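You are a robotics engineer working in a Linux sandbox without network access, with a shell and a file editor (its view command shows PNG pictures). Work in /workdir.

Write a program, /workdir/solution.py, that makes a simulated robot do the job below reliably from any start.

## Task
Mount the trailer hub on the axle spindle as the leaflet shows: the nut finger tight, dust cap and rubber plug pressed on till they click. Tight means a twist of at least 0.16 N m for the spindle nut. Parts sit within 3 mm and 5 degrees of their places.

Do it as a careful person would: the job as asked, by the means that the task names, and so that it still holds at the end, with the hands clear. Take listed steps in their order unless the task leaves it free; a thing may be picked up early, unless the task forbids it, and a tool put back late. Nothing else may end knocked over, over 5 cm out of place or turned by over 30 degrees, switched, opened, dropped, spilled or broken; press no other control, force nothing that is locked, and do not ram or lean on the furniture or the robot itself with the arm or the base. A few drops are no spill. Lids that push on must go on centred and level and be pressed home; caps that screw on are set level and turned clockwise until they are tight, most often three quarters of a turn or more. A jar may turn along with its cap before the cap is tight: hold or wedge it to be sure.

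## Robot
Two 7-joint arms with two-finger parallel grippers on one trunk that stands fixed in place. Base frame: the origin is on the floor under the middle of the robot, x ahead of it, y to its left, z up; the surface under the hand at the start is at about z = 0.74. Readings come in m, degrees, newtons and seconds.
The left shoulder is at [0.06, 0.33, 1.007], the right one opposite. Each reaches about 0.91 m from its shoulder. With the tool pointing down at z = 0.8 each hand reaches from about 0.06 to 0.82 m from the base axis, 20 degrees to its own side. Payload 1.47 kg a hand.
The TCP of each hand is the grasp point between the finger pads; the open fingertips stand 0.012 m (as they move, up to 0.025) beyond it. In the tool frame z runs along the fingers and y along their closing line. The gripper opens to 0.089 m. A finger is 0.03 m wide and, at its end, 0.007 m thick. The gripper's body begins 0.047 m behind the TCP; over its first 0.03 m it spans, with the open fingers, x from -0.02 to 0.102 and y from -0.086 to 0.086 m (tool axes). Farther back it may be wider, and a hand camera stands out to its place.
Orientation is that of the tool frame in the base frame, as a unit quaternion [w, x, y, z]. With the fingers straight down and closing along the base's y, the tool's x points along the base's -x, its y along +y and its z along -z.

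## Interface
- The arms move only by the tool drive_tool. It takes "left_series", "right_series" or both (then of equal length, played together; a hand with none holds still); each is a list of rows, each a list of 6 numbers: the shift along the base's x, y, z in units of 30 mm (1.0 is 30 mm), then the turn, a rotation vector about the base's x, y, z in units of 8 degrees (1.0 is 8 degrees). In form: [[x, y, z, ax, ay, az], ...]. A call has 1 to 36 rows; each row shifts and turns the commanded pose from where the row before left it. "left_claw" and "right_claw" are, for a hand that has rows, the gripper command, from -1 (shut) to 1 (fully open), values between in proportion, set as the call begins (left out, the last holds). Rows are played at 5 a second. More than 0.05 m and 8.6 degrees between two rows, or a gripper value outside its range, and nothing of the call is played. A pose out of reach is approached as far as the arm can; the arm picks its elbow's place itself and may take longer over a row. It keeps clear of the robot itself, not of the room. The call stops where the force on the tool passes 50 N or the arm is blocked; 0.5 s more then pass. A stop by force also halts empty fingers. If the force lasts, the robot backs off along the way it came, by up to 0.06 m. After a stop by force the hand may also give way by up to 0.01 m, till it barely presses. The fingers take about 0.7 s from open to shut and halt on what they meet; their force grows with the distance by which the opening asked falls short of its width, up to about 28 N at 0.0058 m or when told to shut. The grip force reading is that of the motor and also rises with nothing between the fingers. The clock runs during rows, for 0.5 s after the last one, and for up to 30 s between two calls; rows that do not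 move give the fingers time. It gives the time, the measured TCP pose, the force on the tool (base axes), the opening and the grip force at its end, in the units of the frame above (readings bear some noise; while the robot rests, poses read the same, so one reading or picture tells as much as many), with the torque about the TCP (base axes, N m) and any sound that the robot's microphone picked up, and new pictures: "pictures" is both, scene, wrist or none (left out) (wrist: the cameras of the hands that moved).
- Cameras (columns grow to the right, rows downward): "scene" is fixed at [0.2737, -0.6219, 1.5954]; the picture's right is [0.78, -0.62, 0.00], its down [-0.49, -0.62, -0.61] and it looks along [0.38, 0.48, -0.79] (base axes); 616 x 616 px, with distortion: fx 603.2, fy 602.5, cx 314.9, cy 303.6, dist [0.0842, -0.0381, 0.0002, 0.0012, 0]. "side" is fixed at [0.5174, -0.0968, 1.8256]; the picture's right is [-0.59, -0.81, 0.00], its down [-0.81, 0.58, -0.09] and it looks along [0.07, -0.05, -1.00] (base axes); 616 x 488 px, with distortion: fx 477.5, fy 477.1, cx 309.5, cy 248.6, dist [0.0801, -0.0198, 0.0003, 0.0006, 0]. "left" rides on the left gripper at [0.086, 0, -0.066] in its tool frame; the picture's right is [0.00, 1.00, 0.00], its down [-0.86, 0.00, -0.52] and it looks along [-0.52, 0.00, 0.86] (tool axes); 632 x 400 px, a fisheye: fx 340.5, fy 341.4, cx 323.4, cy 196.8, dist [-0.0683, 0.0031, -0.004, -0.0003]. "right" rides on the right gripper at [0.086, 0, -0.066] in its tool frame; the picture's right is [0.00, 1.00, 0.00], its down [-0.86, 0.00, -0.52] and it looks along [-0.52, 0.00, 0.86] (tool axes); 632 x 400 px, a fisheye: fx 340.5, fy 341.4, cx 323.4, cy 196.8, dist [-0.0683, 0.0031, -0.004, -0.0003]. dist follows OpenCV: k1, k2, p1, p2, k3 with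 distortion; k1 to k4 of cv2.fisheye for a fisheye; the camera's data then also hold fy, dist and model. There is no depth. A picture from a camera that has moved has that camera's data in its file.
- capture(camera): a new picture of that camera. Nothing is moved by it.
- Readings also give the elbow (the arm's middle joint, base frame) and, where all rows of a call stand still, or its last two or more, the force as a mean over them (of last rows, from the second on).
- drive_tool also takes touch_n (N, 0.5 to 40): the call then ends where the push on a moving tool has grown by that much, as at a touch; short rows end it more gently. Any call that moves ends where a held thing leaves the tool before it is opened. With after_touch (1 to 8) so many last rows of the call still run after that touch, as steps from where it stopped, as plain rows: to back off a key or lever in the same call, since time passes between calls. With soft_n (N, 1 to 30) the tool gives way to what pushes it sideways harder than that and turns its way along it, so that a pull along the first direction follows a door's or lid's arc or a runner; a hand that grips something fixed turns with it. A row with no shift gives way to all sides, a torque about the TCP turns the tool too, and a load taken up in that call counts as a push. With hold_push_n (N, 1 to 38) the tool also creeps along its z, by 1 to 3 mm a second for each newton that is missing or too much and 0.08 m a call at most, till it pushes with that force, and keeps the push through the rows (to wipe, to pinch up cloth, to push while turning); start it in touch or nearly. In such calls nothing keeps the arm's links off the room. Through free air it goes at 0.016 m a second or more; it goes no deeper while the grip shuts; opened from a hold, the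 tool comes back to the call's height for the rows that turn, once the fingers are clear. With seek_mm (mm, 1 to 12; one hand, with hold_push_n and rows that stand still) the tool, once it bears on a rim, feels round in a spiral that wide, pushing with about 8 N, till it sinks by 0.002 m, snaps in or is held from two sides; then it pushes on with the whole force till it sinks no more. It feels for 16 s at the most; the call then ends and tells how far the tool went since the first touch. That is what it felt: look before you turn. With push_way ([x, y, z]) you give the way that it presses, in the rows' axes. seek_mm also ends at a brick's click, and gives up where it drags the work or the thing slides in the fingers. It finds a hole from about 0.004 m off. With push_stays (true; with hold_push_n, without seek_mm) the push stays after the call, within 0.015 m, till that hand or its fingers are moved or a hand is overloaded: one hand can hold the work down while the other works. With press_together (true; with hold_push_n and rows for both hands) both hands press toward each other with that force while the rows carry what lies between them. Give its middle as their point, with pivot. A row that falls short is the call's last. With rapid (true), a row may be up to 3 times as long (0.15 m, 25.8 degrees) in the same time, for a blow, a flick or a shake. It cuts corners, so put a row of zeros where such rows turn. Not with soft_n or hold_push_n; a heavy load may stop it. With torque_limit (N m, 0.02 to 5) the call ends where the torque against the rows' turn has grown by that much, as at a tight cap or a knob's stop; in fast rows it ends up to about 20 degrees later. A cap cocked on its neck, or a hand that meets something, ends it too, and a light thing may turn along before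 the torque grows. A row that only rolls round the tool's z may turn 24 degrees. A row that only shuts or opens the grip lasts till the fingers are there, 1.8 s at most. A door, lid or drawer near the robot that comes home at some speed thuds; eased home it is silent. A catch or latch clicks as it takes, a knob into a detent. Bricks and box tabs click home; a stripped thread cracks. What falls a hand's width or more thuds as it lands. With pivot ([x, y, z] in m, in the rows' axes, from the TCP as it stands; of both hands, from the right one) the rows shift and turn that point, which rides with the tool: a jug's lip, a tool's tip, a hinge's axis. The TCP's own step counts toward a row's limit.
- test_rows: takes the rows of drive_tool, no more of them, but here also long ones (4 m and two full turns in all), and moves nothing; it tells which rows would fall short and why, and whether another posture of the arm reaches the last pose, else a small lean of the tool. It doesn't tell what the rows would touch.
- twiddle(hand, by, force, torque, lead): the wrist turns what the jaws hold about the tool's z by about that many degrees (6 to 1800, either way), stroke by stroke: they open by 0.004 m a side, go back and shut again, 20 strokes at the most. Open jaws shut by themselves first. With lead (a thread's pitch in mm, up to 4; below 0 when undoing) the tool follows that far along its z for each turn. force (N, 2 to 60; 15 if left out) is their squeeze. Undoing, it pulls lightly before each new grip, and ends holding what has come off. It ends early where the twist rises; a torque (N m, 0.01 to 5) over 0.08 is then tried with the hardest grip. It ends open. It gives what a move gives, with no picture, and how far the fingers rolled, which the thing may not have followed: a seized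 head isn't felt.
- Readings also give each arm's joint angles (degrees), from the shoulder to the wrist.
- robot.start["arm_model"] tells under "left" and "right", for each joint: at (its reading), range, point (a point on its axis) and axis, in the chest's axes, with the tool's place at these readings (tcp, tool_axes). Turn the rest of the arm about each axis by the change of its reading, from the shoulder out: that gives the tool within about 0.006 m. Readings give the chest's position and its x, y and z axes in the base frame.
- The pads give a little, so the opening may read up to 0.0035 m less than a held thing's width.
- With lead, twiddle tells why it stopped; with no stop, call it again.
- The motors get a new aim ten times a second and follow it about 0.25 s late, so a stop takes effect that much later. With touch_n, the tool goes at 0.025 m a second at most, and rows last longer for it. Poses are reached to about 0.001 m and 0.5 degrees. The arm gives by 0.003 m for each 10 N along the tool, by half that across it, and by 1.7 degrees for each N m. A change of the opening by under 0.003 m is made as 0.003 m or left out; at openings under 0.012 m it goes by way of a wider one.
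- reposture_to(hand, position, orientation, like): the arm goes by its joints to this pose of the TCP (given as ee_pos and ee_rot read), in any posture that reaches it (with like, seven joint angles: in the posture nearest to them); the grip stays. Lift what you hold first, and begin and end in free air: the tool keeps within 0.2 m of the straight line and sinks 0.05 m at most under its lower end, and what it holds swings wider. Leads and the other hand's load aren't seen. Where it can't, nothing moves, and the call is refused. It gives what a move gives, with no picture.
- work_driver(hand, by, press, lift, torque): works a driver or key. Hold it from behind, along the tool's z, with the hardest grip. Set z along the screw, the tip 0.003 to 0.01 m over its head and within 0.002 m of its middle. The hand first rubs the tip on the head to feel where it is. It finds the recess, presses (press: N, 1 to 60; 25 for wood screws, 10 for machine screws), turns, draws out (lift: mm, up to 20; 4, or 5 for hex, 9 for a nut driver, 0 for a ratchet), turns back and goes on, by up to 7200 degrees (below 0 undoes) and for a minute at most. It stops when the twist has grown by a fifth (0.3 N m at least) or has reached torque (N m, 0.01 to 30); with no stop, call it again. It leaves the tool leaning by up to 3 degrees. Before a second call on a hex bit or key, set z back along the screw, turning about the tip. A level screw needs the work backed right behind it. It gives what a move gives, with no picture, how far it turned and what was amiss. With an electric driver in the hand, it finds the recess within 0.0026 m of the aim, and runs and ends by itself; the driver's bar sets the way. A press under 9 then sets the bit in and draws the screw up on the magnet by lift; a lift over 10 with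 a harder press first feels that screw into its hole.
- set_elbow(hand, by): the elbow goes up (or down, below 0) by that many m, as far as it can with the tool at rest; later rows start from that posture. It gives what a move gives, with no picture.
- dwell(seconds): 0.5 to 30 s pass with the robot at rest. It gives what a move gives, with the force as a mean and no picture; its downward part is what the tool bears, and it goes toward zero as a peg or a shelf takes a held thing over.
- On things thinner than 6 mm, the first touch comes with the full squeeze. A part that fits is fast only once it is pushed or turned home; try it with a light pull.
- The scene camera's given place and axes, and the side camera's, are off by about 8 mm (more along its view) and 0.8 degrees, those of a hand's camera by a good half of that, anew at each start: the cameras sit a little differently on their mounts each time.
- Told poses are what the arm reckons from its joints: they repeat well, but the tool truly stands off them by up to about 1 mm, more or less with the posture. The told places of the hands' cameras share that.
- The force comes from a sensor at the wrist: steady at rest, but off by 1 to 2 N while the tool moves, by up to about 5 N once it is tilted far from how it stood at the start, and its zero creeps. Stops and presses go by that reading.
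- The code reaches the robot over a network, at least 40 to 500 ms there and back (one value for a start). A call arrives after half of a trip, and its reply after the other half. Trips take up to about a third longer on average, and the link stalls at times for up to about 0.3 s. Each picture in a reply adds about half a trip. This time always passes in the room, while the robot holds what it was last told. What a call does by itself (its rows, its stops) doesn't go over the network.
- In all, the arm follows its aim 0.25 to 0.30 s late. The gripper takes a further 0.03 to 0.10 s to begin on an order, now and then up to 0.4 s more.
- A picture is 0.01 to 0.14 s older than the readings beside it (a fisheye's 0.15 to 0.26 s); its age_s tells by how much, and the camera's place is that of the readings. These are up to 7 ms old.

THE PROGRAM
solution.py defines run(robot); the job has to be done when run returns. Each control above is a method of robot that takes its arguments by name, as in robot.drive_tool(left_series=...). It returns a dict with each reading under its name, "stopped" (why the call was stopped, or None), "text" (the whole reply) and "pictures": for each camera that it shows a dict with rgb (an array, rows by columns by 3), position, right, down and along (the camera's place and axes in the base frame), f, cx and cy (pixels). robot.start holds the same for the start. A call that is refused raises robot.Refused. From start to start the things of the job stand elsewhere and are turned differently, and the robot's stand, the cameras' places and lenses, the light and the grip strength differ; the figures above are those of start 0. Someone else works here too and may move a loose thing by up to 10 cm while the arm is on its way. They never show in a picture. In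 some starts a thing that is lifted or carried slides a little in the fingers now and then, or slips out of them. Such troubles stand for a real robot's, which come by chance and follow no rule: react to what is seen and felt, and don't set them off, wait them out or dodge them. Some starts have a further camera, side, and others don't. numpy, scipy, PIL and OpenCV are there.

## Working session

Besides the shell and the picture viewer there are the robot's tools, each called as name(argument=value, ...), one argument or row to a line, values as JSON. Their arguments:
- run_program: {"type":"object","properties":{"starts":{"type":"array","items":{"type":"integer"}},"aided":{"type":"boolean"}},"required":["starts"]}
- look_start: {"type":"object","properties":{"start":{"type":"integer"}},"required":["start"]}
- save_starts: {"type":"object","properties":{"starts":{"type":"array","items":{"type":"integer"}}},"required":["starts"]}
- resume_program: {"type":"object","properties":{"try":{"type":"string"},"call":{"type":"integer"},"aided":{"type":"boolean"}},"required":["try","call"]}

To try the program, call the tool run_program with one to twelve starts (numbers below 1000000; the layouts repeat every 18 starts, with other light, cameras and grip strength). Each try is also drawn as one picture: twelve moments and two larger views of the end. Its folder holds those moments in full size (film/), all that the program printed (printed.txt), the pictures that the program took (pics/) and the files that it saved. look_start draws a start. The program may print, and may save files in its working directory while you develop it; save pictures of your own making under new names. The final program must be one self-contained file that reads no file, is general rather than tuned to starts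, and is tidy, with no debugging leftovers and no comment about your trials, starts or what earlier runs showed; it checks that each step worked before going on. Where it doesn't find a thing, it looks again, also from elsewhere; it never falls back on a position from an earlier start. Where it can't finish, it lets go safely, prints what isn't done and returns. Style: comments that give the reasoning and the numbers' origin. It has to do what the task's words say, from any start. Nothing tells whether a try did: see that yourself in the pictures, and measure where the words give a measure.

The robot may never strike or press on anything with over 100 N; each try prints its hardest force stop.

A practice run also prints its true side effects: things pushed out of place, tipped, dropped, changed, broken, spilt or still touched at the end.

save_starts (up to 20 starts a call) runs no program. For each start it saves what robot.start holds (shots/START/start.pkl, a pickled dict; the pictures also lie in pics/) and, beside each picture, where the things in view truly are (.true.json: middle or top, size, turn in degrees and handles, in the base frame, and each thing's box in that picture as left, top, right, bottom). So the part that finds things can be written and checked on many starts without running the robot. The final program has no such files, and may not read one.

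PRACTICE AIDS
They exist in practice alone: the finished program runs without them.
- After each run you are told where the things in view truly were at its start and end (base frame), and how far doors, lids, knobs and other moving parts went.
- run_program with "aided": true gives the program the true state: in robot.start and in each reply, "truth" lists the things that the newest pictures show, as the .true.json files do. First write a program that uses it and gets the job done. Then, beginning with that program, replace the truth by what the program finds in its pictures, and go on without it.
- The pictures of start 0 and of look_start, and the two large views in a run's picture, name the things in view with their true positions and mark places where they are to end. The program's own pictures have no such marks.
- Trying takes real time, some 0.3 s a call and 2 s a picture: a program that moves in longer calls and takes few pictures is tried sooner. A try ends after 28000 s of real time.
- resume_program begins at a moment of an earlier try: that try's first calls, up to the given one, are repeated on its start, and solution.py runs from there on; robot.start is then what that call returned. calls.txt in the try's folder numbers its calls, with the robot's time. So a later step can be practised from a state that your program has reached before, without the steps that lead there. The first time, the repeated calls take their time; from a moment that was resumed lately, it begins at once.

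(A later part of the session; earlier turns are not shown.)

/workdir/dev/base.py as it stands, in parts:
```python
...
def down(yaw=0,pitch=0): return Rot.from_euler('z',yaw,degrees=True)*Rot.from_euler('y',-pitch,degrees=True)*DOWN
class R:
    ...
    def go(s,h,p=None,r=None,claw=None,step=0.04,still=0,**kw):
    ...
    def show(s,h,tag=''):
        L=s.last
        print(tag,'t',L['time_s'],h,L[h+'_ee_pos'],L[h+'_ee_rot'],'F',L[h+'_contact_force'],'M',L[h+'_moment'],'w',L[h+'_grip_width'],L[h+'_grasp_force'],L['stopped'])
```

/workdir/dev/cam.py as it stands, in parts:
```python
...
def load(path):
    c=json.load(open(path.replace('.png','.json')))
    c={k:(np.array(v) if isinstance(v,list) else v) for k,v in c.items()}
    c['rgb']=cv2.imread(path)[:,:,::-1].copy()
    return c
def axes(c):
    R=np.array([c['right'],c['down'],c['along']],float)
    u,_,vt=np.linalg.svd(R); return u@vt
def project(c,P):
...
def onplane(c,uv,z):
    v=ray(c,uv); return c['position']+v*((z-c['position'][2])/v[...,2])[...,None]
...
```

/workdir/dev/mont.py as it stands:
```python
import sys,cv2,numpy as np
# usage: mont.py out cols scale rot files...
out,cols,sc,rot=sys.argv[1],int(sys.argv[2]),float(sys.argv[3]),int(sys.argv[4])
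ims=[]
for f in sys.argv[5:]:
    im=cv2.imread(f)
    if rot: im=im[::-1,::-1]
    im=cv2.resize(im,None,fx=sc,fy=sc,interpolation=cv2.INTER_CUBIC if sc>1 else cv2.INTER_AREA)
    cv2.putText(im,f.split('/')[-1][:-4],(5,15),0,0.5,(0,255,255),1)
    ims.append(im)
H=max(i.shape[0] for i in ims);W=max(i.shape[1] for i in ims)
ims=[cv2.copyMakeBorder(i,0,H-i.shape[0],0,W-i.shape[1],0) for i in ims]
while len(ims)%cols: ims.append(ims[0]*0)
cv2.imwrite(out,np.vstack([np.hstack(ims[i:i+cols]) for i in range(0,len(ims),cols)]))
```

View /workdir/v/a.png

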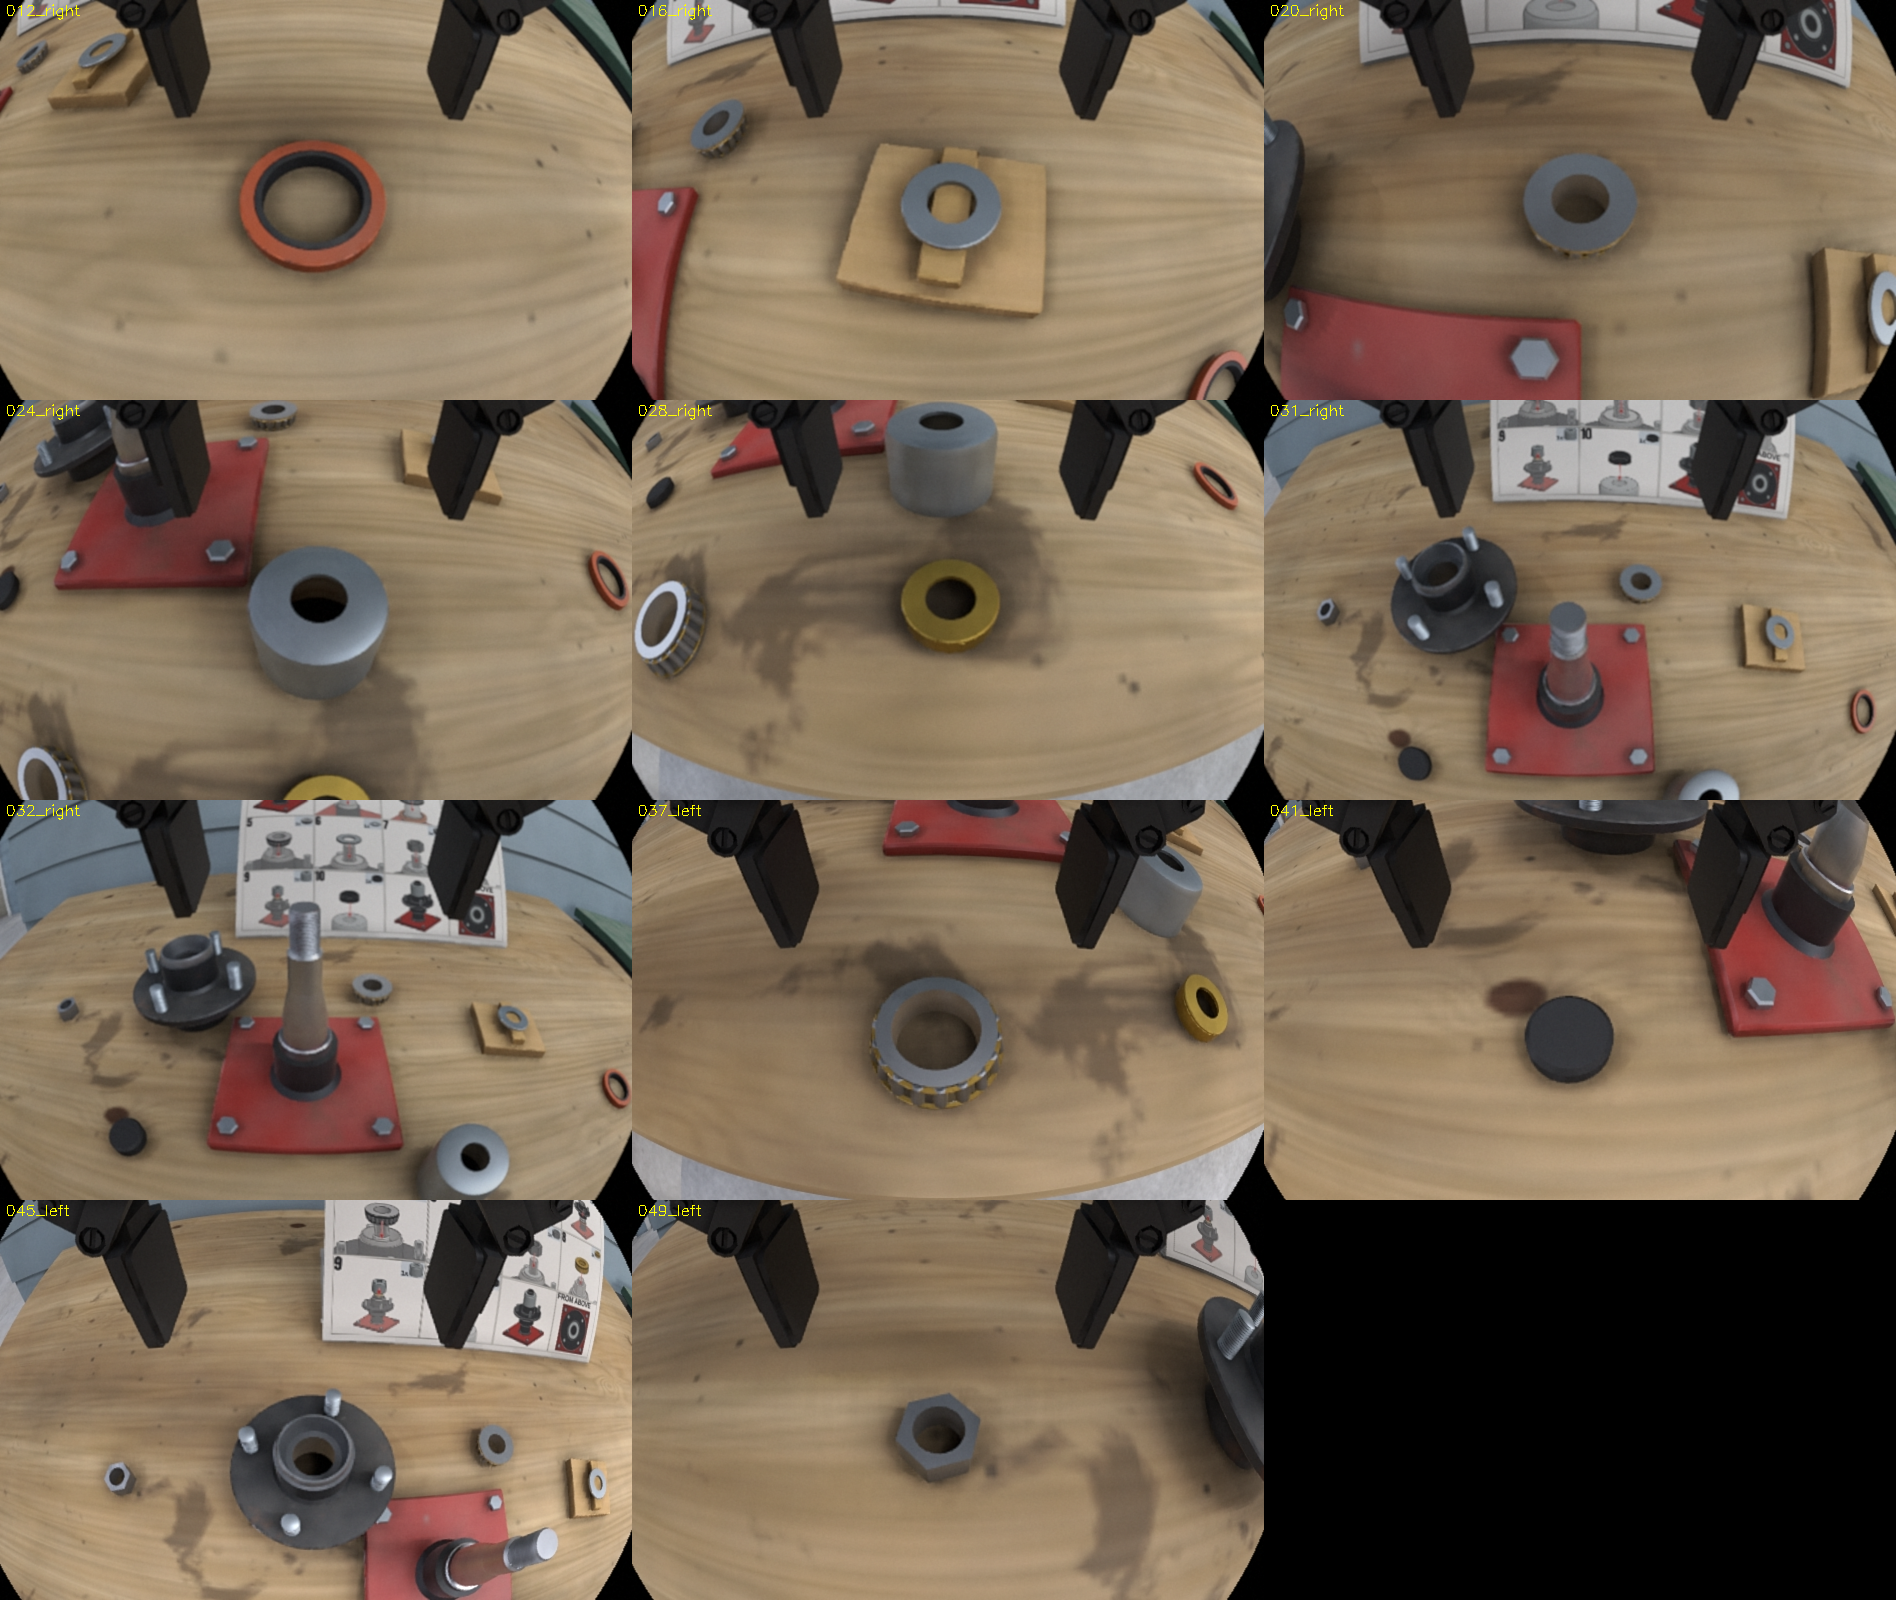

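```bash
cd /workdir; cat dev/base.py > solution.py; cat >> solution.py <<'EOF'
def run(robot):
    r=R(robot); log=[]
    def keep(tag):
        log.append((tag,dict(r.last)))
    def spin(h,by):
        n=int(np.ceil(abs(by)/20))
        r.last=robot.drive_tool(**{h+'_series':[[0,0,0,0,0,by/n/8]]*n}); r.show(h)
    # side view of the left gripper
    r.go('left',[0.58,0.12,1.0]); spin('left',90)
    r.go('left',[0.58,0.12,0.98],down(90))
    r.go('right',[0.40,-0.05,1.1],down(20,30))
    rot=down(35,55); cam=np.array([0.58,0.12-0.03,1.05])-0.25*np.array([np.cos(np.radians(35)),np.sin(np.radians(35)),0])
    r.go('right',cam-rot.apply([0.086,0,-0.066]),rot,still=2)
    spin('left',35)
    r.go('left',[0.58,0.12,0.98],down(125),still=2)
    r.last=robot.capture(camera='right'); keep('side')
    r.go('left',claw=0.25,still=5)
    r.last=robot.capture(camera='right'); keep('side_half')
    spin('left',90)
    r.last=robot.capture(camera='right'); keep('front_half')
    r.go('left',claw=-1,still=5)
    r.last=robot.capture(camera='right'); keep('front_shut')
    r.go('left',claw=1,still=5)
    r.last=robot.capture(camera='right'); keep('front_open')
    r.go('left',[0.45,0.35,1.05])
    r.go('right',[0.45,-0.15,1.1],down(0,20))
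    # spindle from the side
    rot=down(0,40)
    for cam in ([0.47,-0.086,0.87],):
        r.go('right',np.array(cam)+[0,0,0.15]-rot.apply([0.086,0,-0.066]),rot)
        r.go('right',np.array(cam)-rot.apply([0.086,0,-0.066]),rot,still=2,pictures='wrist'); keep('spindle')
    r.go('right',[0.5,-0.1,1.0])
    r.go('right',[0.55,-0.1,1.0],down())
    # ring of views about the spindle
    for k in range(7):
        yaw=-45*k
        if k: spin('right',-45)
        r.go('right',[0.603,-0.086,0.93],down(yaw),still=2,pictures='wrist'); keep('ring')
    spin('right',90)
    for dx,dy,dz,p in [(0,0,0.05,0),(0.04,0,0,0),(-0.05,0.0,0,0),(0,0.05,0,0),(0,-0.05,0,0),(0,0,0,-20),(0,0,0,15)]:
        r.go('right',[0.603+dx,-0.086+dy,0.93+dz],down(-180,p),still=2,pictures='wrist'); keep('ring')
    r.go('right',[0.5,-0.3,0.85+0.12],down(-180))
    r.go('right',[0.5,-0.3,0.85],down(-180))
    print('small steps')
    for row in ([0]*6,[0]*6,[1/30,0,0,0,0,0],[1/30,0,0,0,0,0],[-1/30,0,0,0,0,0],[-1/30,0,0,0,0,0],[0,1/30,0,0,0,0],[0,1/30,0,0,0,0],[0,-1/30,0,0,0,0],[0,-1/30,0,0,0,0],[0,.3/30,0,0,0,0],[0,.3/30,0,0,0,0],[0,.3/30,0,0,0,0],[0]*6):
        r.last=robot.drive_tool(right_series=[row]); r.show('right',str(np.round(row,3)))
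    for c in (1,0.5,0,-0.5,-1):
        r.go('right',claw=c,still=5,pictures='wrist'); keep('fingers')
    print(r.last['text']); print(r.last.keys())
    pickle.dump(log,open('log.pkl','wb'))
EOF
```

```text
(no output)
```

run_program(
  starts=[0],
  aided=true,
)

```text
start 0: the program crashed; ended at 14 s after 8 calls; force stops 0; side effects: none; picture: runs/003_start0/film.png
truly, at the start (base frame, m): grease seal middle [0.552, -0.434, 0.744], turned -68.0 degrees; large bearing middle [0.412, -0.046, 0.748], turned -76.0 degrees; trailer hub middle [0.699, 0.032, 0.778], turned -153.0 degrees; small bearing middle [0.724, -0.15, 0.747], turned -45.0 degrees; thrust washer middle [0.66, -0.295, 0.762], turned -99.0 degrees; nut retainer middle [0.427, -0.189, 0.745], turned 73.0 degrees; spindle nut middle [0.689, 0.216, 0.747], turned -44.0 degrees; dust cap middle [0.509, -0.186, 0.76], turned 91.0 degrees; grease plug middle [0.538, 0.057, 0.746], turned -69.0 degrees
truly, at the end (base frame, m): grease seal middle [0.552, -0.434, 0.744], turned -68.0 degrees; large bearing middle [0.412, -0.046, 0.748], turned -76.0 degrees; trailer hub middle [0.699, 0.032, 0.778], turned -153.0 degrees; small bearing middle [0.724, -0.15, 0.747], turned -45.0 degrees; thrust washer middle [0.66, -0.295, 0.762], turned -99.0 degrees; nut retainer middle [0.427, -0.189, 0.745], turned 73.0 degrees; spindle nut middle [0.689, 0.216, 0.747], turned -44.0 degrees; dust cap middle [0.509, -0.186, 0.76], turned 91.0 degrees; grease plug middle [0.538, 0.057, 0.746], turned -69.0 degrees
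 t 2.7 left [0.5803, 0.1197, 1.0012] [0.0, 0.001, 1.0, 0.001] F [-0.1, 0.1, -0.2] M [-0.01, -0.01, 0.0] w 0.0889 0.0 None
 t 5.4 left [0.5801, 0.1193, 0.9999] [-0.001, 0.708, -0.707, -0.001] F [-0.1, -0.1, -0.2] M [0.01, -0.01, 0.0] w 0.0889 0.0 None
 t 6.5 left [0.58, 0.121, 0.9811] [0.001, -0.707, 0.707, 0.001] F [-0.1, 0.1, -0.2] M [-0.02, -0.02, 0.0] w 0.0889 0.0 None
 t 8.3 right [0.4004, -0.0504, 1.1004] [0.255, -0.168, 0.951, 0.044] F [-0.3, -0.8, 0.4] M [0.09, -0.01, 0.05] w 0.0889 0.0 None
 t 10.4 right [0.4597, 0.0059, 1.0816] [0.441, -0.267, 0.845, 0.14] F [-0.8, -0.6, 0.6] M [0.02, 0.0, 0.0] w 0.0889 0.0 None
 t 11.7 left [0.58, 0.12, 0.9804] [0.003, 0.887, -0.462, 0.0] F [-0.4, 0.0, -0.7] M [0.0, -0.05, -0.01] w 0.0889 0.0 None
 t 13.2 left [0.5799, 0.1201, 0.9804] [-0.001, 0.886, -0.463, 0.001] F [0.1, -0.2, -0.3] M [0.03, 0.01, 0.0] w 0.0889 0.1 None
Traceback (most recent call last):
  File "solution.py", line 40, in run
    r.go('left',claw=0.25,still=5)
    ~~~~^^^^^^^^^^^^^^^^^^^^^^^^^^
  File "solution.py", line 11, in go
    p0,r0=s.pose(h)
          ~~~~~~^^^
  File "solution.py", line 9, in pose
    def pose(s,h): return np.array(s.last[h+'_ee_pos']),quat(s.last[h+'_ee_rot'])
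                                   ~~~~~~^^^^^^^^^^^^^
KeyError: 'left_ee_pos'
```

```bash
cd /workdir; sed -i "s/r.last=robot.capture(camera='right')/r.last={**r.last,**robot.capture(camera='right')}/" solution.py
```

```text
(no output)
```

run_program(
  starts=[0],
  aided=true,
)

```text
start 0: the program ran to its end; ended at 106 s after 64 calls; force stops 0; side effects: none; picture: runs/004_start0/film.png
truly, at the start (base frame, m): grease seal middle [0.552, -0.434, 0.744], turned -68.0 degrees; large bearing middle [0.412, -0.046, 0.748], turned -76.0 degrees; trailer hub middle [0.699, 0.032, 0.778], turned -153.0 degrees; small bearing middle [0.724, -0.15, 0.747], turned -45.0 degrees; thrust washer middle [0.66, -0.295, 0.762], turned -99.0 degrees; nut retainer middle [0.427, -0.189, 0.745], turned 73.0 degrees; spindle nut middle [0.689, 0.216, 0.747], turned -44.0 degrees; dust cap middle [0.509, -0.186, 0.76], turned 91.0 degrees; grease plug middle [0.538, 0.057, 0.746], turned -69.0 degrees
truly, at the end (base frame, m): grease seal middle [0.552, -0.434, 0.744], turned -68.0 degrees; large bearing middle [0.412, -0.046, 0.748], turned -76.0 degrees; trailer hub middle [0.699, 0.032, 0.778], turned -153.0 degrees; small bearing middle [0.724, -0.15, 0.747], turned -45.0 degrees; thrust washer middle [0.66, -0.295, 0.762], turned -99.0 degrees; nut retainer middle [0.427, -0.189, 0.745], turned 73.0 degrees; spindle nut middle [0.689, 0.216, 0.747], turned -44.0 degrees; dust cap middle [0.509, -0.186, 0.76], turned 91.0 degrees; grease plug middle [0.538, 0.057, 0.746], turned -69.0 degrees; washer rest middle [0.66, -0.295, 0.75], turned -99.0 degrees
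 90.8 right [0.5005, -0.3008, 0.851] [0.0, 1.0, -0.002, 0.0] F [-0.1, -0.1, 0.0] M [0.03, 0.0, -0.01] w 0.0889 0.0 None
[0.   0.01 0.   0.   0.   0.  ] t 91.8 right [0.4996, -0.3003, 0.851] [0.0, 1.0, -0.002, 0.0] F [-0.2, -0.2, 0.0] M [0.04, -0.03, 0.0] w 0.0889 0.1 None
[0.   0.01 0.   0.   0.   0.  ] t 92.9 right [0.5004, -0.2993, 0.851] [0.0, 1.0, -0.002, 0.0] F [-0.1, -0.2, -0.1] M [0.05, 0.01, 0.0] w 0.0889 0.1 None
[0 0 0 0 0 0] t 94.0 right [0.5003, -0.2995, 0.8509] [0.0, 1.0, -0.002, 0.0] F [-0.1, -0.2, 0.0] M [0.05, -0.01, 0.0] w 0.0889 0.1 None
 t 96.0 right [0.5003, -0.2995, 0.851] [0.0, 1.0, -0.002, 0.0] F [-0.2, -0.2, -0.1] M [0.04, -0.02, 0.0] w 0.0889 0.0 None
 t 98.5 right [0.5003, -0.2995, 0.851] [0.0, 1.0, -0.002, 0.0] F [-0.2, -0.2, -0.1] M [0.05, 0.0, 0.0] w 0.067 0.3 None
 t 100.9 right [0.5003, -0.2995, 0.851] [0.0, 1.0, -0.002, 0.0] F [-0.1, -0.2, -0.1] M [0.05, 0.0, 0.0] w 0.0439 0.1 None
 t 103.3 right [0.5003, -0.2996, 0.851] [0.0, 1.0, -0.002, 0.0] F [-0.1, -0.2, -0.1] M [0.04, 0.0, 0.0] w 0.022 0.1 None
 t 105.8 right [0.5003, -0.2995, 0.851] [0.0, 1.0, -0.002, 0.0] F [-0.1, -0.2, 0.0] M [0.04, -0.01, 0.0] w 0.0 22.9 None
time_s: 105.8
left_ee_pos: [0.4505, 0.3496, 1.0497]
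left_ee_rot: [-0.001, 0.954, 0.299, 0.0]
left_contact_force: [-0.2, 0.0, -0.3]
left_mean force: [-0.2, 0.17, -0.27]
left_moment: [-0.01, -0.03, 0.0]
left_grip_width: 0.0889
left_grasp_force: 0.0
left_joint angles: [45.9, -23.6, -40.3, 120.3, -15.5, 78.6, 46.0]
left_elbow: [0.028, 0.4121, 1.2912]
right_ee_pos: [0.5003, -0.2995, 0.851]
right_ee_rot: [0.0, 1.0, -0.002, 0.0]
right_contact_force: [-0.1, -0.2, 0.0]
right_mean force: [-0.15, -0.18, -0.09]
right_moment: [0.04, -0.01, 0.0]
right_grip_width: 0.0
right_grasp_force: 22.9
right_joint angles: [83.6, 31.7, -83.5, 130.0, 40.4, 53.7, -25.3]
right_elbow: [0.1301, -0.1781, 1.2531]
right joints allow a turn about the tool's z of: [220.0, -170.0]
chest position: [-0.0, 0.0001, 1.0069]
chest axes: [[1.0, 0.0, 0.0], [0.0, 1.0, 0.0], [0.0, 0.0, 1.0]]
dict_keys(['stopped', 'text', 'time_s', 'left_ee_pos', 'left_ee_rot', 'left_contact_force', 'left_mean force', 'left_moment', 'left_grip_width', 'left_grasp_force', 'left_joint angles', 'left_elbow', 'right_ee_pos', 'right_ee_rot', 'right_contact_force', 'right_mean force', 'right_moment', 'right_grip_width', 'right_grasp_force', 'right_joint angles', 'right_elbow', "right joints allow a turn about the tool's z of", 'chest position', 'chest axes', 'truth', 'pictures'])
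```

```bash
cd /workdir; grep -A15 "small steps" runs/004_start0/printed.txt | cut -c1-120; ls runs/004_start0/pics/*.png | tr '\n' ' '; P=runs/004_start0/pics; python3 dev/mont.py v/a.png 2 1.4 1 $(ls $P/*right.png | sed -n '2,7p')
```

```text
small steps
[0 0 0 0 0 0] t 80.1 right [0.5004, -0.301, 0.851] [0.0, 1.0, -0.002, 0.0] F [-0.2, 0.0, -0.1] M [0.02, -0.03, -0.01] w 
[0 0 0 0 0 0] t 81.1 right [0.5004, -0.3009, 0.851] [0.0, 1.0, -0.002, 0.0] F [-0.3, -0.1, -0.1] M [0.02, -0.03, -0.01] 
[0.033 0.    0.    0.    0.    0.   ] t 82.2 right [0.5009, -0.3, 0.8513] [0.0, 1.0, -0.002, 0.0] F [0.0, 0.0, 0.1] M [0
[0.033 0.    0.    0.    0.    0.   ] t 83.3 right [0.5019, -0.3009, 0.8509] [0.0, 1.0, -0.002, 0.0] F [-0.1, 0.1, -0.1]
[-0.033  0.     0.     0.     0.     0.   ] t 84.3 right [0.5019, -0.301, 0.8509] [0.0, 1.0, -0.002, 0.0] F [-0.1, 0.1, 
[-0.033  0.     0.     0.     0.     0.   ] t 85.4 right [0.5002, -0.3009, 0.851] [0.0, 1.0, -0.002, 0.0] F [-0.1, 0.1, 
[0.    0.033 0.    0.    0.    0.   ] t 86.5 right [0.5001, -0.2994, 0.8509] [0.0, 1.0, -0.002, 0.0] F [0.0, 0.1, -0.3] 
[0.    0.033 0.    0.    0.    0.   ] t 87.5 right [0.5, -0.2987, 0.851] [0.0, 1.0, -0.002, 0.0] F [0.0, -0.1, -0.1] M [
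[ 0.    -0.033  0.     0.     0.     0.   ] t 88.6 right [0.5002, -0.2996, 0.8512] [0.0, 1.0, -0.002, 0.0] F [-0.1, -0.1
[ 0.    -0.033  0.     0.     0.     0.   ] t 89.7 right [0.5004, -0.3008, 0.851] [0.0, 1.0, -0.002, 0.0] F [0.0, -0.1, 
[0.   0.01 0.   0.   0.   0.  ] t 90.8 right [0.5005, -0.3008, 0.851] [0.0, 1.0, -0.002, 0.0] F [-0.1, -0.1, 0.0] M [0.0
[0.   0.01 0.   0.   0.   0.  ] t 91.8 right [0.4996, -0.3003, 0.851] [0.0, 1.0, -0.002, 0.0] F [-0.2, -0.2, 0.0] M [0.0
[0.   0.01 0.   0.   0.   0.  ] t 92.9 right [0.5004, -0.2993, 0.851] [0.0, 1.0, -0.002, 0.0] F [-0.1, -0.2, -0.1] M [0.
[0 0 0 0 0 0] t 94.0 right [0.5003, -0.2995, 0.8509] [0.0, 1.0, -0.002, 0.0] F [-0.1, -0.2, 0.0] M [0.05, -0.01, 0.0] w 
 t 96.0 right [0.5003, -0.2995, 0.851] [0.0, 1.0, -0.002, 0.0] F [-0.2, -0.2, -0.1] M [0.04, -0.02, 0.0] w 0.0889 0.0 No
runs/004_start0/pics/000_left.png runs/004_start0/pics/000_right.png runs/004_start0/pics/000_scene.png runs/004_start0/pics/000_side.png runs/004_start0/pics/010_right.png runs/004_start0/pics/012_right.png runs/004_start0/pics/015_right.png runs/004_start0/pics/017_right.png runs/004_start0/pics/020_right.png runs/004_start0/pics/025_right.png runs/004_start0/pics/029_right.png runs/004_start0/pics/032_right.png runs/004_start0/pics/034_right.png runs/004_start0/pics/037_right.png runs/004_start0/pics/039_right.png runs/004_start0/pics/042_right.png runs/004_start0/pics/044_right.png runs/004_start0/pics/047_right.png runs/004_start0/pics/048_right.png runs/004_start0/pics/049_right.png runs/004_start0/pics/051_right.png runs/004_start0/pics/052_right.png runs/004_start0/pics/053_right.png runs/004_start0/pics/055_right.png runs/004_start0/pics/075_right.png runs/004_start0/pics/077_right.png runs/004_start0/pics/078_right.png runs/004_start0/pics/079_right.png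 runs/004_start0/pics/081_right.png 
```

View /workdir/v/a.png

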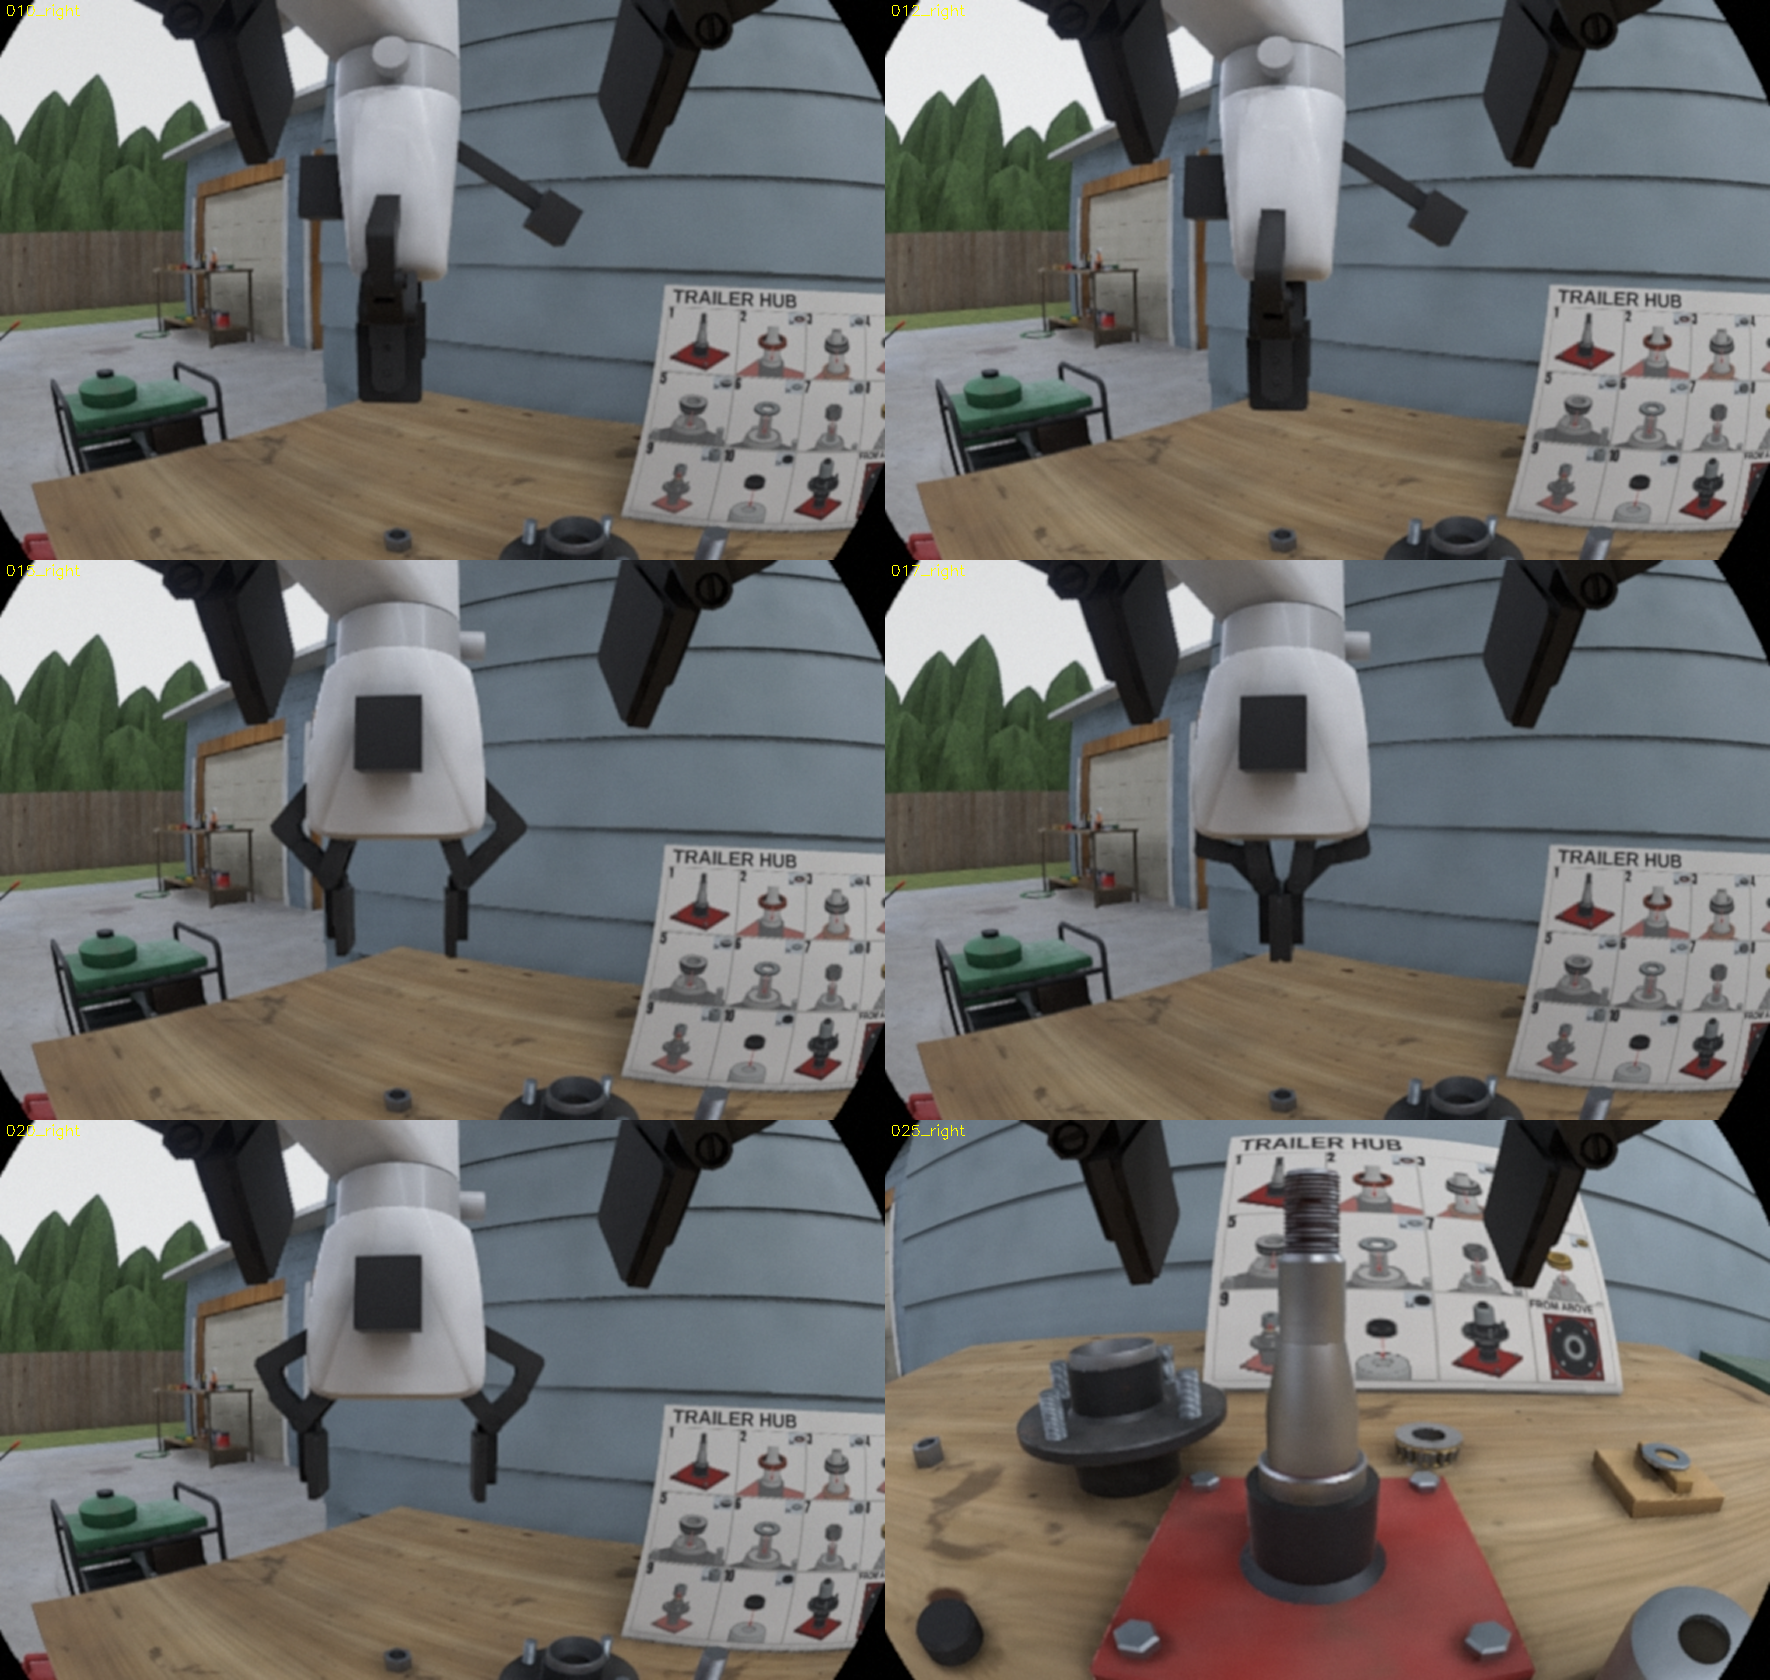

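```bash
cd /workdir; cat > dev/ba.py <<'EOF'
import sys; sys.path.insert(0,'/workdir/dev')
from cam import *
from scipy.spatial.transform import Rotation as Rot
from scipy.optimize import least_squares
def corr(c,x):
    "x: camera-frame shift (m) and rotation (rad)"
    R=axes(c); d=dict(c); d['position']=c['position']+x[:3]@R
    R2=Rot.from_rotvec(x[3:6]).as_matrix().T@R
    d['right'],d['down'],d['along']=R2
    return d
def ortho(c,x0,y0,n,res,z=0.74):
    g=np.stack(np.meshgrid(x0+res*np.arange(n),y0+res*np.arange(n)),-1)
    P=np.concatenate([g,np.full((n,n,1),z)],-1); uv=project(c,P).astype(np.float32)
    return cv2.remap(c['rgb'],uv[...,0],uv[...,1],cv2.INTER_CUBIC),uv
def calibrate(cs,x0,y0,n=700,res=0.0008,fix_z=None,verbose=True):
    sift=cv2.SIFT_create(contrastThreshold=0.008)
    F=[]
    for c in cs:
        im,uv=ortho(c,x0,y0,n,res); g=cv2.cvtColor(im,cv2.COLOR_RGB2GRAY)
        m=((uv[...,0]>15)&(uv[...,0]<617)&(uv[...,1]>8)&(uv[...,1]<390)&(g>40)).astype(np.uint8)
        m=cv2.erode(m,np.ones((15,15)))
        k,d=sift.detectAndCompute(g,m)
        P=np.array([[x0+res*q.pt[0],y0+res*q.pt[1],0.74] for q in k]); F.append((P,d,project(c,P)))
    M=[]
    for i in range(len(cs)):
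        for j in range(i):
            ms=cv2.BFMatcher().knnMatch(F[i][1],F[j][1],k=2)
            ab=np.array([(a.queryIdx,a.trainIdx) for a,b in ms if a.distance<0.7*b.distance and np.linalg.norm(F[i][0][a.queryIdx]-F[j][0][a.trainIdx])<0.025])
            if len(ab)>5: M.append((i,j,F[i][2][ab[:,0]],F[j][2][ab[:,1]]))
    def res_(x):
        cc=[corr(c,x) for c in cs]; z=x[6] if fix_z is None else fix_z
        return np.concatenate([(onplane(cc[i],a,z)-onplane(cc[j],b,z))[:,:2].ravel()*1000 for i,j,a,b in M])
    x=np.r_[np.zeros(6),0.74]
    for fs in (2,0.4):
        s=least_squares(res_,x,loss='cauchy',f_scale=fs,x_scale=0.01); x=s.x
    if verbose: print(len(s.fun),'med',np.median(abs(s.fun)),'t',np.round(x[:3]*1000,2),'r',np.round(np.degrees(x[3:6]),3),'z',x[6])
    return x
if __name__=='__main__':
    log=pickle.load(open('/workdir/runs/004_start0/log.pkl','rb'))
    cs=[l['pictures']['right'] for t,l in log if t=='ring']
    print(cs[0]['position'],cs[0]['right'])
    x=calibrate(cs,0.33,-0.36); x=calibrate(cs,0.33,-0.36,fix_z=0.74); np.save('/workdir/dev/cal0_right.npy',x)
    calibrate(cs[:7],0.33,-0.36,fix_z=0.74)
    calibrate(cs[:7:2],0.33,-0.36,fix_z=0.74)
    calibrate(cs[1:7:2],0.33,-0.36,fix_z=0.74)
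EOF
python3 dev/ba.py
```

```text
[ 0.5182 -0.0871  0.9953] [-0.0027  1.      0.0018]
19826 med 0.5427363031341725 t [ 5.1  -8.82 -8.54] r [-0.267  0.036 -0.16 ] z 0.7401004865346715
19826 med 0.5439529384528297 t [ 5.09 -8.87 -8.51] r [-0.268  0.037 -0.161] z 0.74
3260 med 0.5228564945836192 t [ 12.66 -38.37 164.43] r [-0.364 -8.865 14.374] z 0.74
906 med 0.41771317732003377 t [  5.93 -52.65 246.32] r [  0.172 -25.608  42.328] z 0.74
460 med 0.11583586609620333 t [ -0.43 -57.8  262.96] r [ -6.282   2.074 -34.313] z 0.74
```

```bash
cd /workdir; cat > dev/ba2.py <<'EOF'
from ba import *
def matches(cs,x0,y0,n=700,res=0.0008):
    sift=cv2.SIFT_create(contrastThreshold=0.008); F=[]
    for c in cs:
        im,uv=ortho(c,x0,y0,n,res); g=cv2.cvtColor(im,cv2.COLOR_RGB2GRAY)
        f=im.astype(float)+1; wood=(f[...,0]/f[...,2]>1.25)&(f[...,0]/f[...,1]<1.45)&(g>50)
        m=((uv[...,0]>15)&(uv[...,0]<617)&(uv[...,1]>8)&(uv[...,1]<390)&wood).astype(np.uint8)
        m=cv2.erode(m,np.ones((15,15)))
        k,d=sift.detectAndCompute(g,m)
        P=np.array([[x0+res*q.pt[0],y0+res*q.pt[1],0.74] for q in k]); F.append((P,d,project(c,P)))
    M=[]
    for i in range(len(cs)):
        for j in range(i):
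            ms=cv2.BFMatcher().knnMatch(F[i][1],F[j][1],k=2)
            ab=np.array([(a.queryIdx,a.trainIdx) for a,b in ms if a.distance<0.7*b.distance and np.linalg.norm(F[i][0][a.queryIdx]-F[j][0][a.trainIdx])<0.03])
            if len(ab)>5: M.append((i,j,F[i][2][ab[:,0]],F[j][2][ab[:,1]]))
    return M
def solve(cs,M,intr=False,per=False,fix_z=None):
    def cams(x):
        out=[]
        for k,c in enumerate(cs):
            d=corr(c,x)
            if intr:
                d['f']=c['f']*(1+x[7]); d['fy']=c['fy']*(1+x[8]); d['cx']=c['cx']+x[9]*340; d['cy']=c['cy']+x[10]*340; d['dist']=c['dist']+np.r_[x[11],0,0,0]
            if per: d=corr(d,x[12+6*k:18+6*k])
            out.append(d)
        return out
    def res_(x):
        cc=cams(x); z=x[6] if fix_z is None else fix_z
        r=[(project(cc[j],onplane(cc[i],a,z))-b).ravel() for i,j,a,b in M]
        if per: r.append((x[12:].reshape(-1,6)/np.r_[[.001]*3,[.002]*3]).ravel()*0.3)
        return np.concatenate(r)
    x=np.r_[np.zeros(6),0.74,np.zeros(5+(6*len(cs) if per else 0))]
    for fs in (3,0.5):
        s=least_squares(res_,x,loss='soft_l1' if fs>1 else 'cauchy',f_scale=fs,x_scale=0.01,max_nfev=25); x=s.x
    print(len(s.fun),'med px',np.median(abs(s.fun)).round(3),'t',np.round(x[:3]*1000,2),'r',np.round(np.degrees(x[3:6]),3),'z',x[6].round(4),x[7:12].round(4))
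    if per: print((x[12:].reshape(-1,6)*np.r_[[1000]*3,[57.3]*3]).round(2))
    return x
if __name__=='__main__':
    log=pickle.load(open('/workdir/runs/004_start0/log.pkl','rb'))
    cs=[l['pictures']['right'] for t,l in log if t=='ring']
    M=matches(cs,0.33,-0.36)
    x=solve(cs,M); solve(cs,M,intr=True); x2=solve(cs,M,per=True,fix_z=0.74)
    np.save('/workdir/dev/cal0_right.npy',x2[:6])
EOF
cd dev; time python3 ba2.py
```

```text
18162 med px 0.434 t [ 5.21 -8.86 -8.57] r [-0.265  0.025 -0.162] z 0.74 [0. 0. 0. 0. 0.]
18162 med px 0.43 t [ 5.21 -8.47 -8.81] r [-0.267  0.154 -0.16 ] z 0.7399 [0.0012 0.     0.0021 0.0013 0.    ]
18246 med px 0.318 t [ 4.96 -8.61 -8.59] r [-0.208  0.187 -0.159] z 16.8642 [ -7.6484  11.4548  -8.5137  -1.883  -10.8768]
[[ 0.28 -0.3   0.25 -0.09 -0.3  -0.07]
 [ 0.22  0.05  0.27 -0.12 -0.2  -0.1 ]
 [-0.12 -0.01  0.17 -0.12 -0.07 -0.01]
 [-0.47  0.1   0.42 -0.11  0.09  0.04]
 [ 0.35  0.18  0.02  0.05  0.    0.04]
 [-0.05 -0.25  0.17  0.07 -0.03 -0.03]
 [-0.14  0.05 -0.12  0.09 -0.16 -0.09]
 [-0.27  0.39 -0.3   0.08  0.09  0.04]
 [ 0.08 -0.07  0.04  0.02  0.08  0.05]
 [ 0.21 -0.23 -0.35  0.03  0.    0.05]
 [-0.21 -0.51  0.12 -0.03  0.01  0.01]
 [-0.1   0.33 -0.37  0.04  0.05  0.04]
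 [-0.37  0.25 -0.24  0.03  0.08 -0.12]
 [ 0.6  -0.02 -0.08 -0.02  0.02  0.13]]
real	0m18.611s
user	0m25.637s
sys	0m0.264s
```

```bash
cd /workdir/dev; cat > m1.py <<'EOF'
from ba import *
x=np.load('cal0_right.npy')
log=pickle.load(open('/workdir/runs/004_start0/log.pkl','rb'))
def quat(q): return Rot.from_quat([q[1],q[2],q[3],q[0]])
def plane(c,o,u,v,ru,rv,res,grid=0.01):
    a=np.arange(ru[0],ru[1],res); b=np.arange(rv[1],rv[0],-res)
    P=o+a[None,:,None]*u+b[:,None,None]*v; uv=project(c,P).astype(np.float32)
    im=cv2.remap(c['rgb'],uv[...,0],uv[...,1],cv2.INTER_CUBIC)[:,:,::-1]
    im=((im/255.)**0.7*255).astype(np.uint8); ov=im.copy()
    for g in np.arange(np.ceil(ru[0]/grid),ru[1]/grid):
        k=int(round((g*grid-ru[0])/res)); cv2.line(ov,(k,0),(k,len(b)),(0,255,0),1); cv2.putText(im,str(int(round(g*grid*1000))),(k-8,12),0,0.35,(0,0,255)); cv2.putText(ov,str(int(round(g*grid*1000))),(k-8,12),0,0.35,(0,0,255))
    for g in np.arange(np.ceil(rv[0]/grid),rv[1]/grid):
        k=int(round((rv[1]-g*grid)/res)); cv2.line(ov,(0,k),(len(a),k),(0,255,0),1); cv2.putText(im,str(int(round(g*grid*1000))),(0,k+4),0,0.35,(0,0,255)); cv2.putText(ov,str(int(round(g*grid*1000))),(0,k+4),0,0.35,(0,0,255))
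    return cv2.addWeighted(im,0.7,ov,0.3,0)
if __name__=='__main__':
    D=dict(log)
    ims=[]
    l=D['side_half']; c=corr(l['pictures']['right'],x); R=quat(l['left_ee_rot']).as_matrix(); p=np.array(l['left_ee_pos'])
    ims.append(plane(c,p,R[:,0],-R[:,2],(-0.07,0.12),(-0.035,0.175),0.00025))
    l=D['front_half']; c=corr(l['pictures']['right'],x); R=quat(l['left_ee_rot']).as_matrix(); p=np.array(l['left_ee_pos'])
    ims.append(plane(c,p,R[:,1],-R[:,2],(-0.09,0.09),(-0.035,0.175),0.00025))
    cs=[corr(l['pictures']['right'],x) for t,l in log if t=='ring']
    # spindle top: photo-consistency
    c=corr(D['spindle']['pictures']['right'],x)
    ims.append(plane(c,np.array([0.602,-0.0845,0.74]),np.array([0,-1.,0]),np.array([0,0,1.]),(-0.04,0.04),(-0.035,0.175),0.00025))
    cv2.imwrite('../v/a.png',np.hstack([i[:840] for i in ims]))
    cv2.imwrite('../v/b.png',np.hstack([plane(c,np.array([0.602,-0.0845,0.896]),np.array([0,-1.,0]),np.array([1.,0,0]),(-0.02,0.02),(-0.02,0.02),0.000125) for c in cs[:7:2]+cs[7:8]]))
EOF
python3 m1.py
```

```text
(no output)
```

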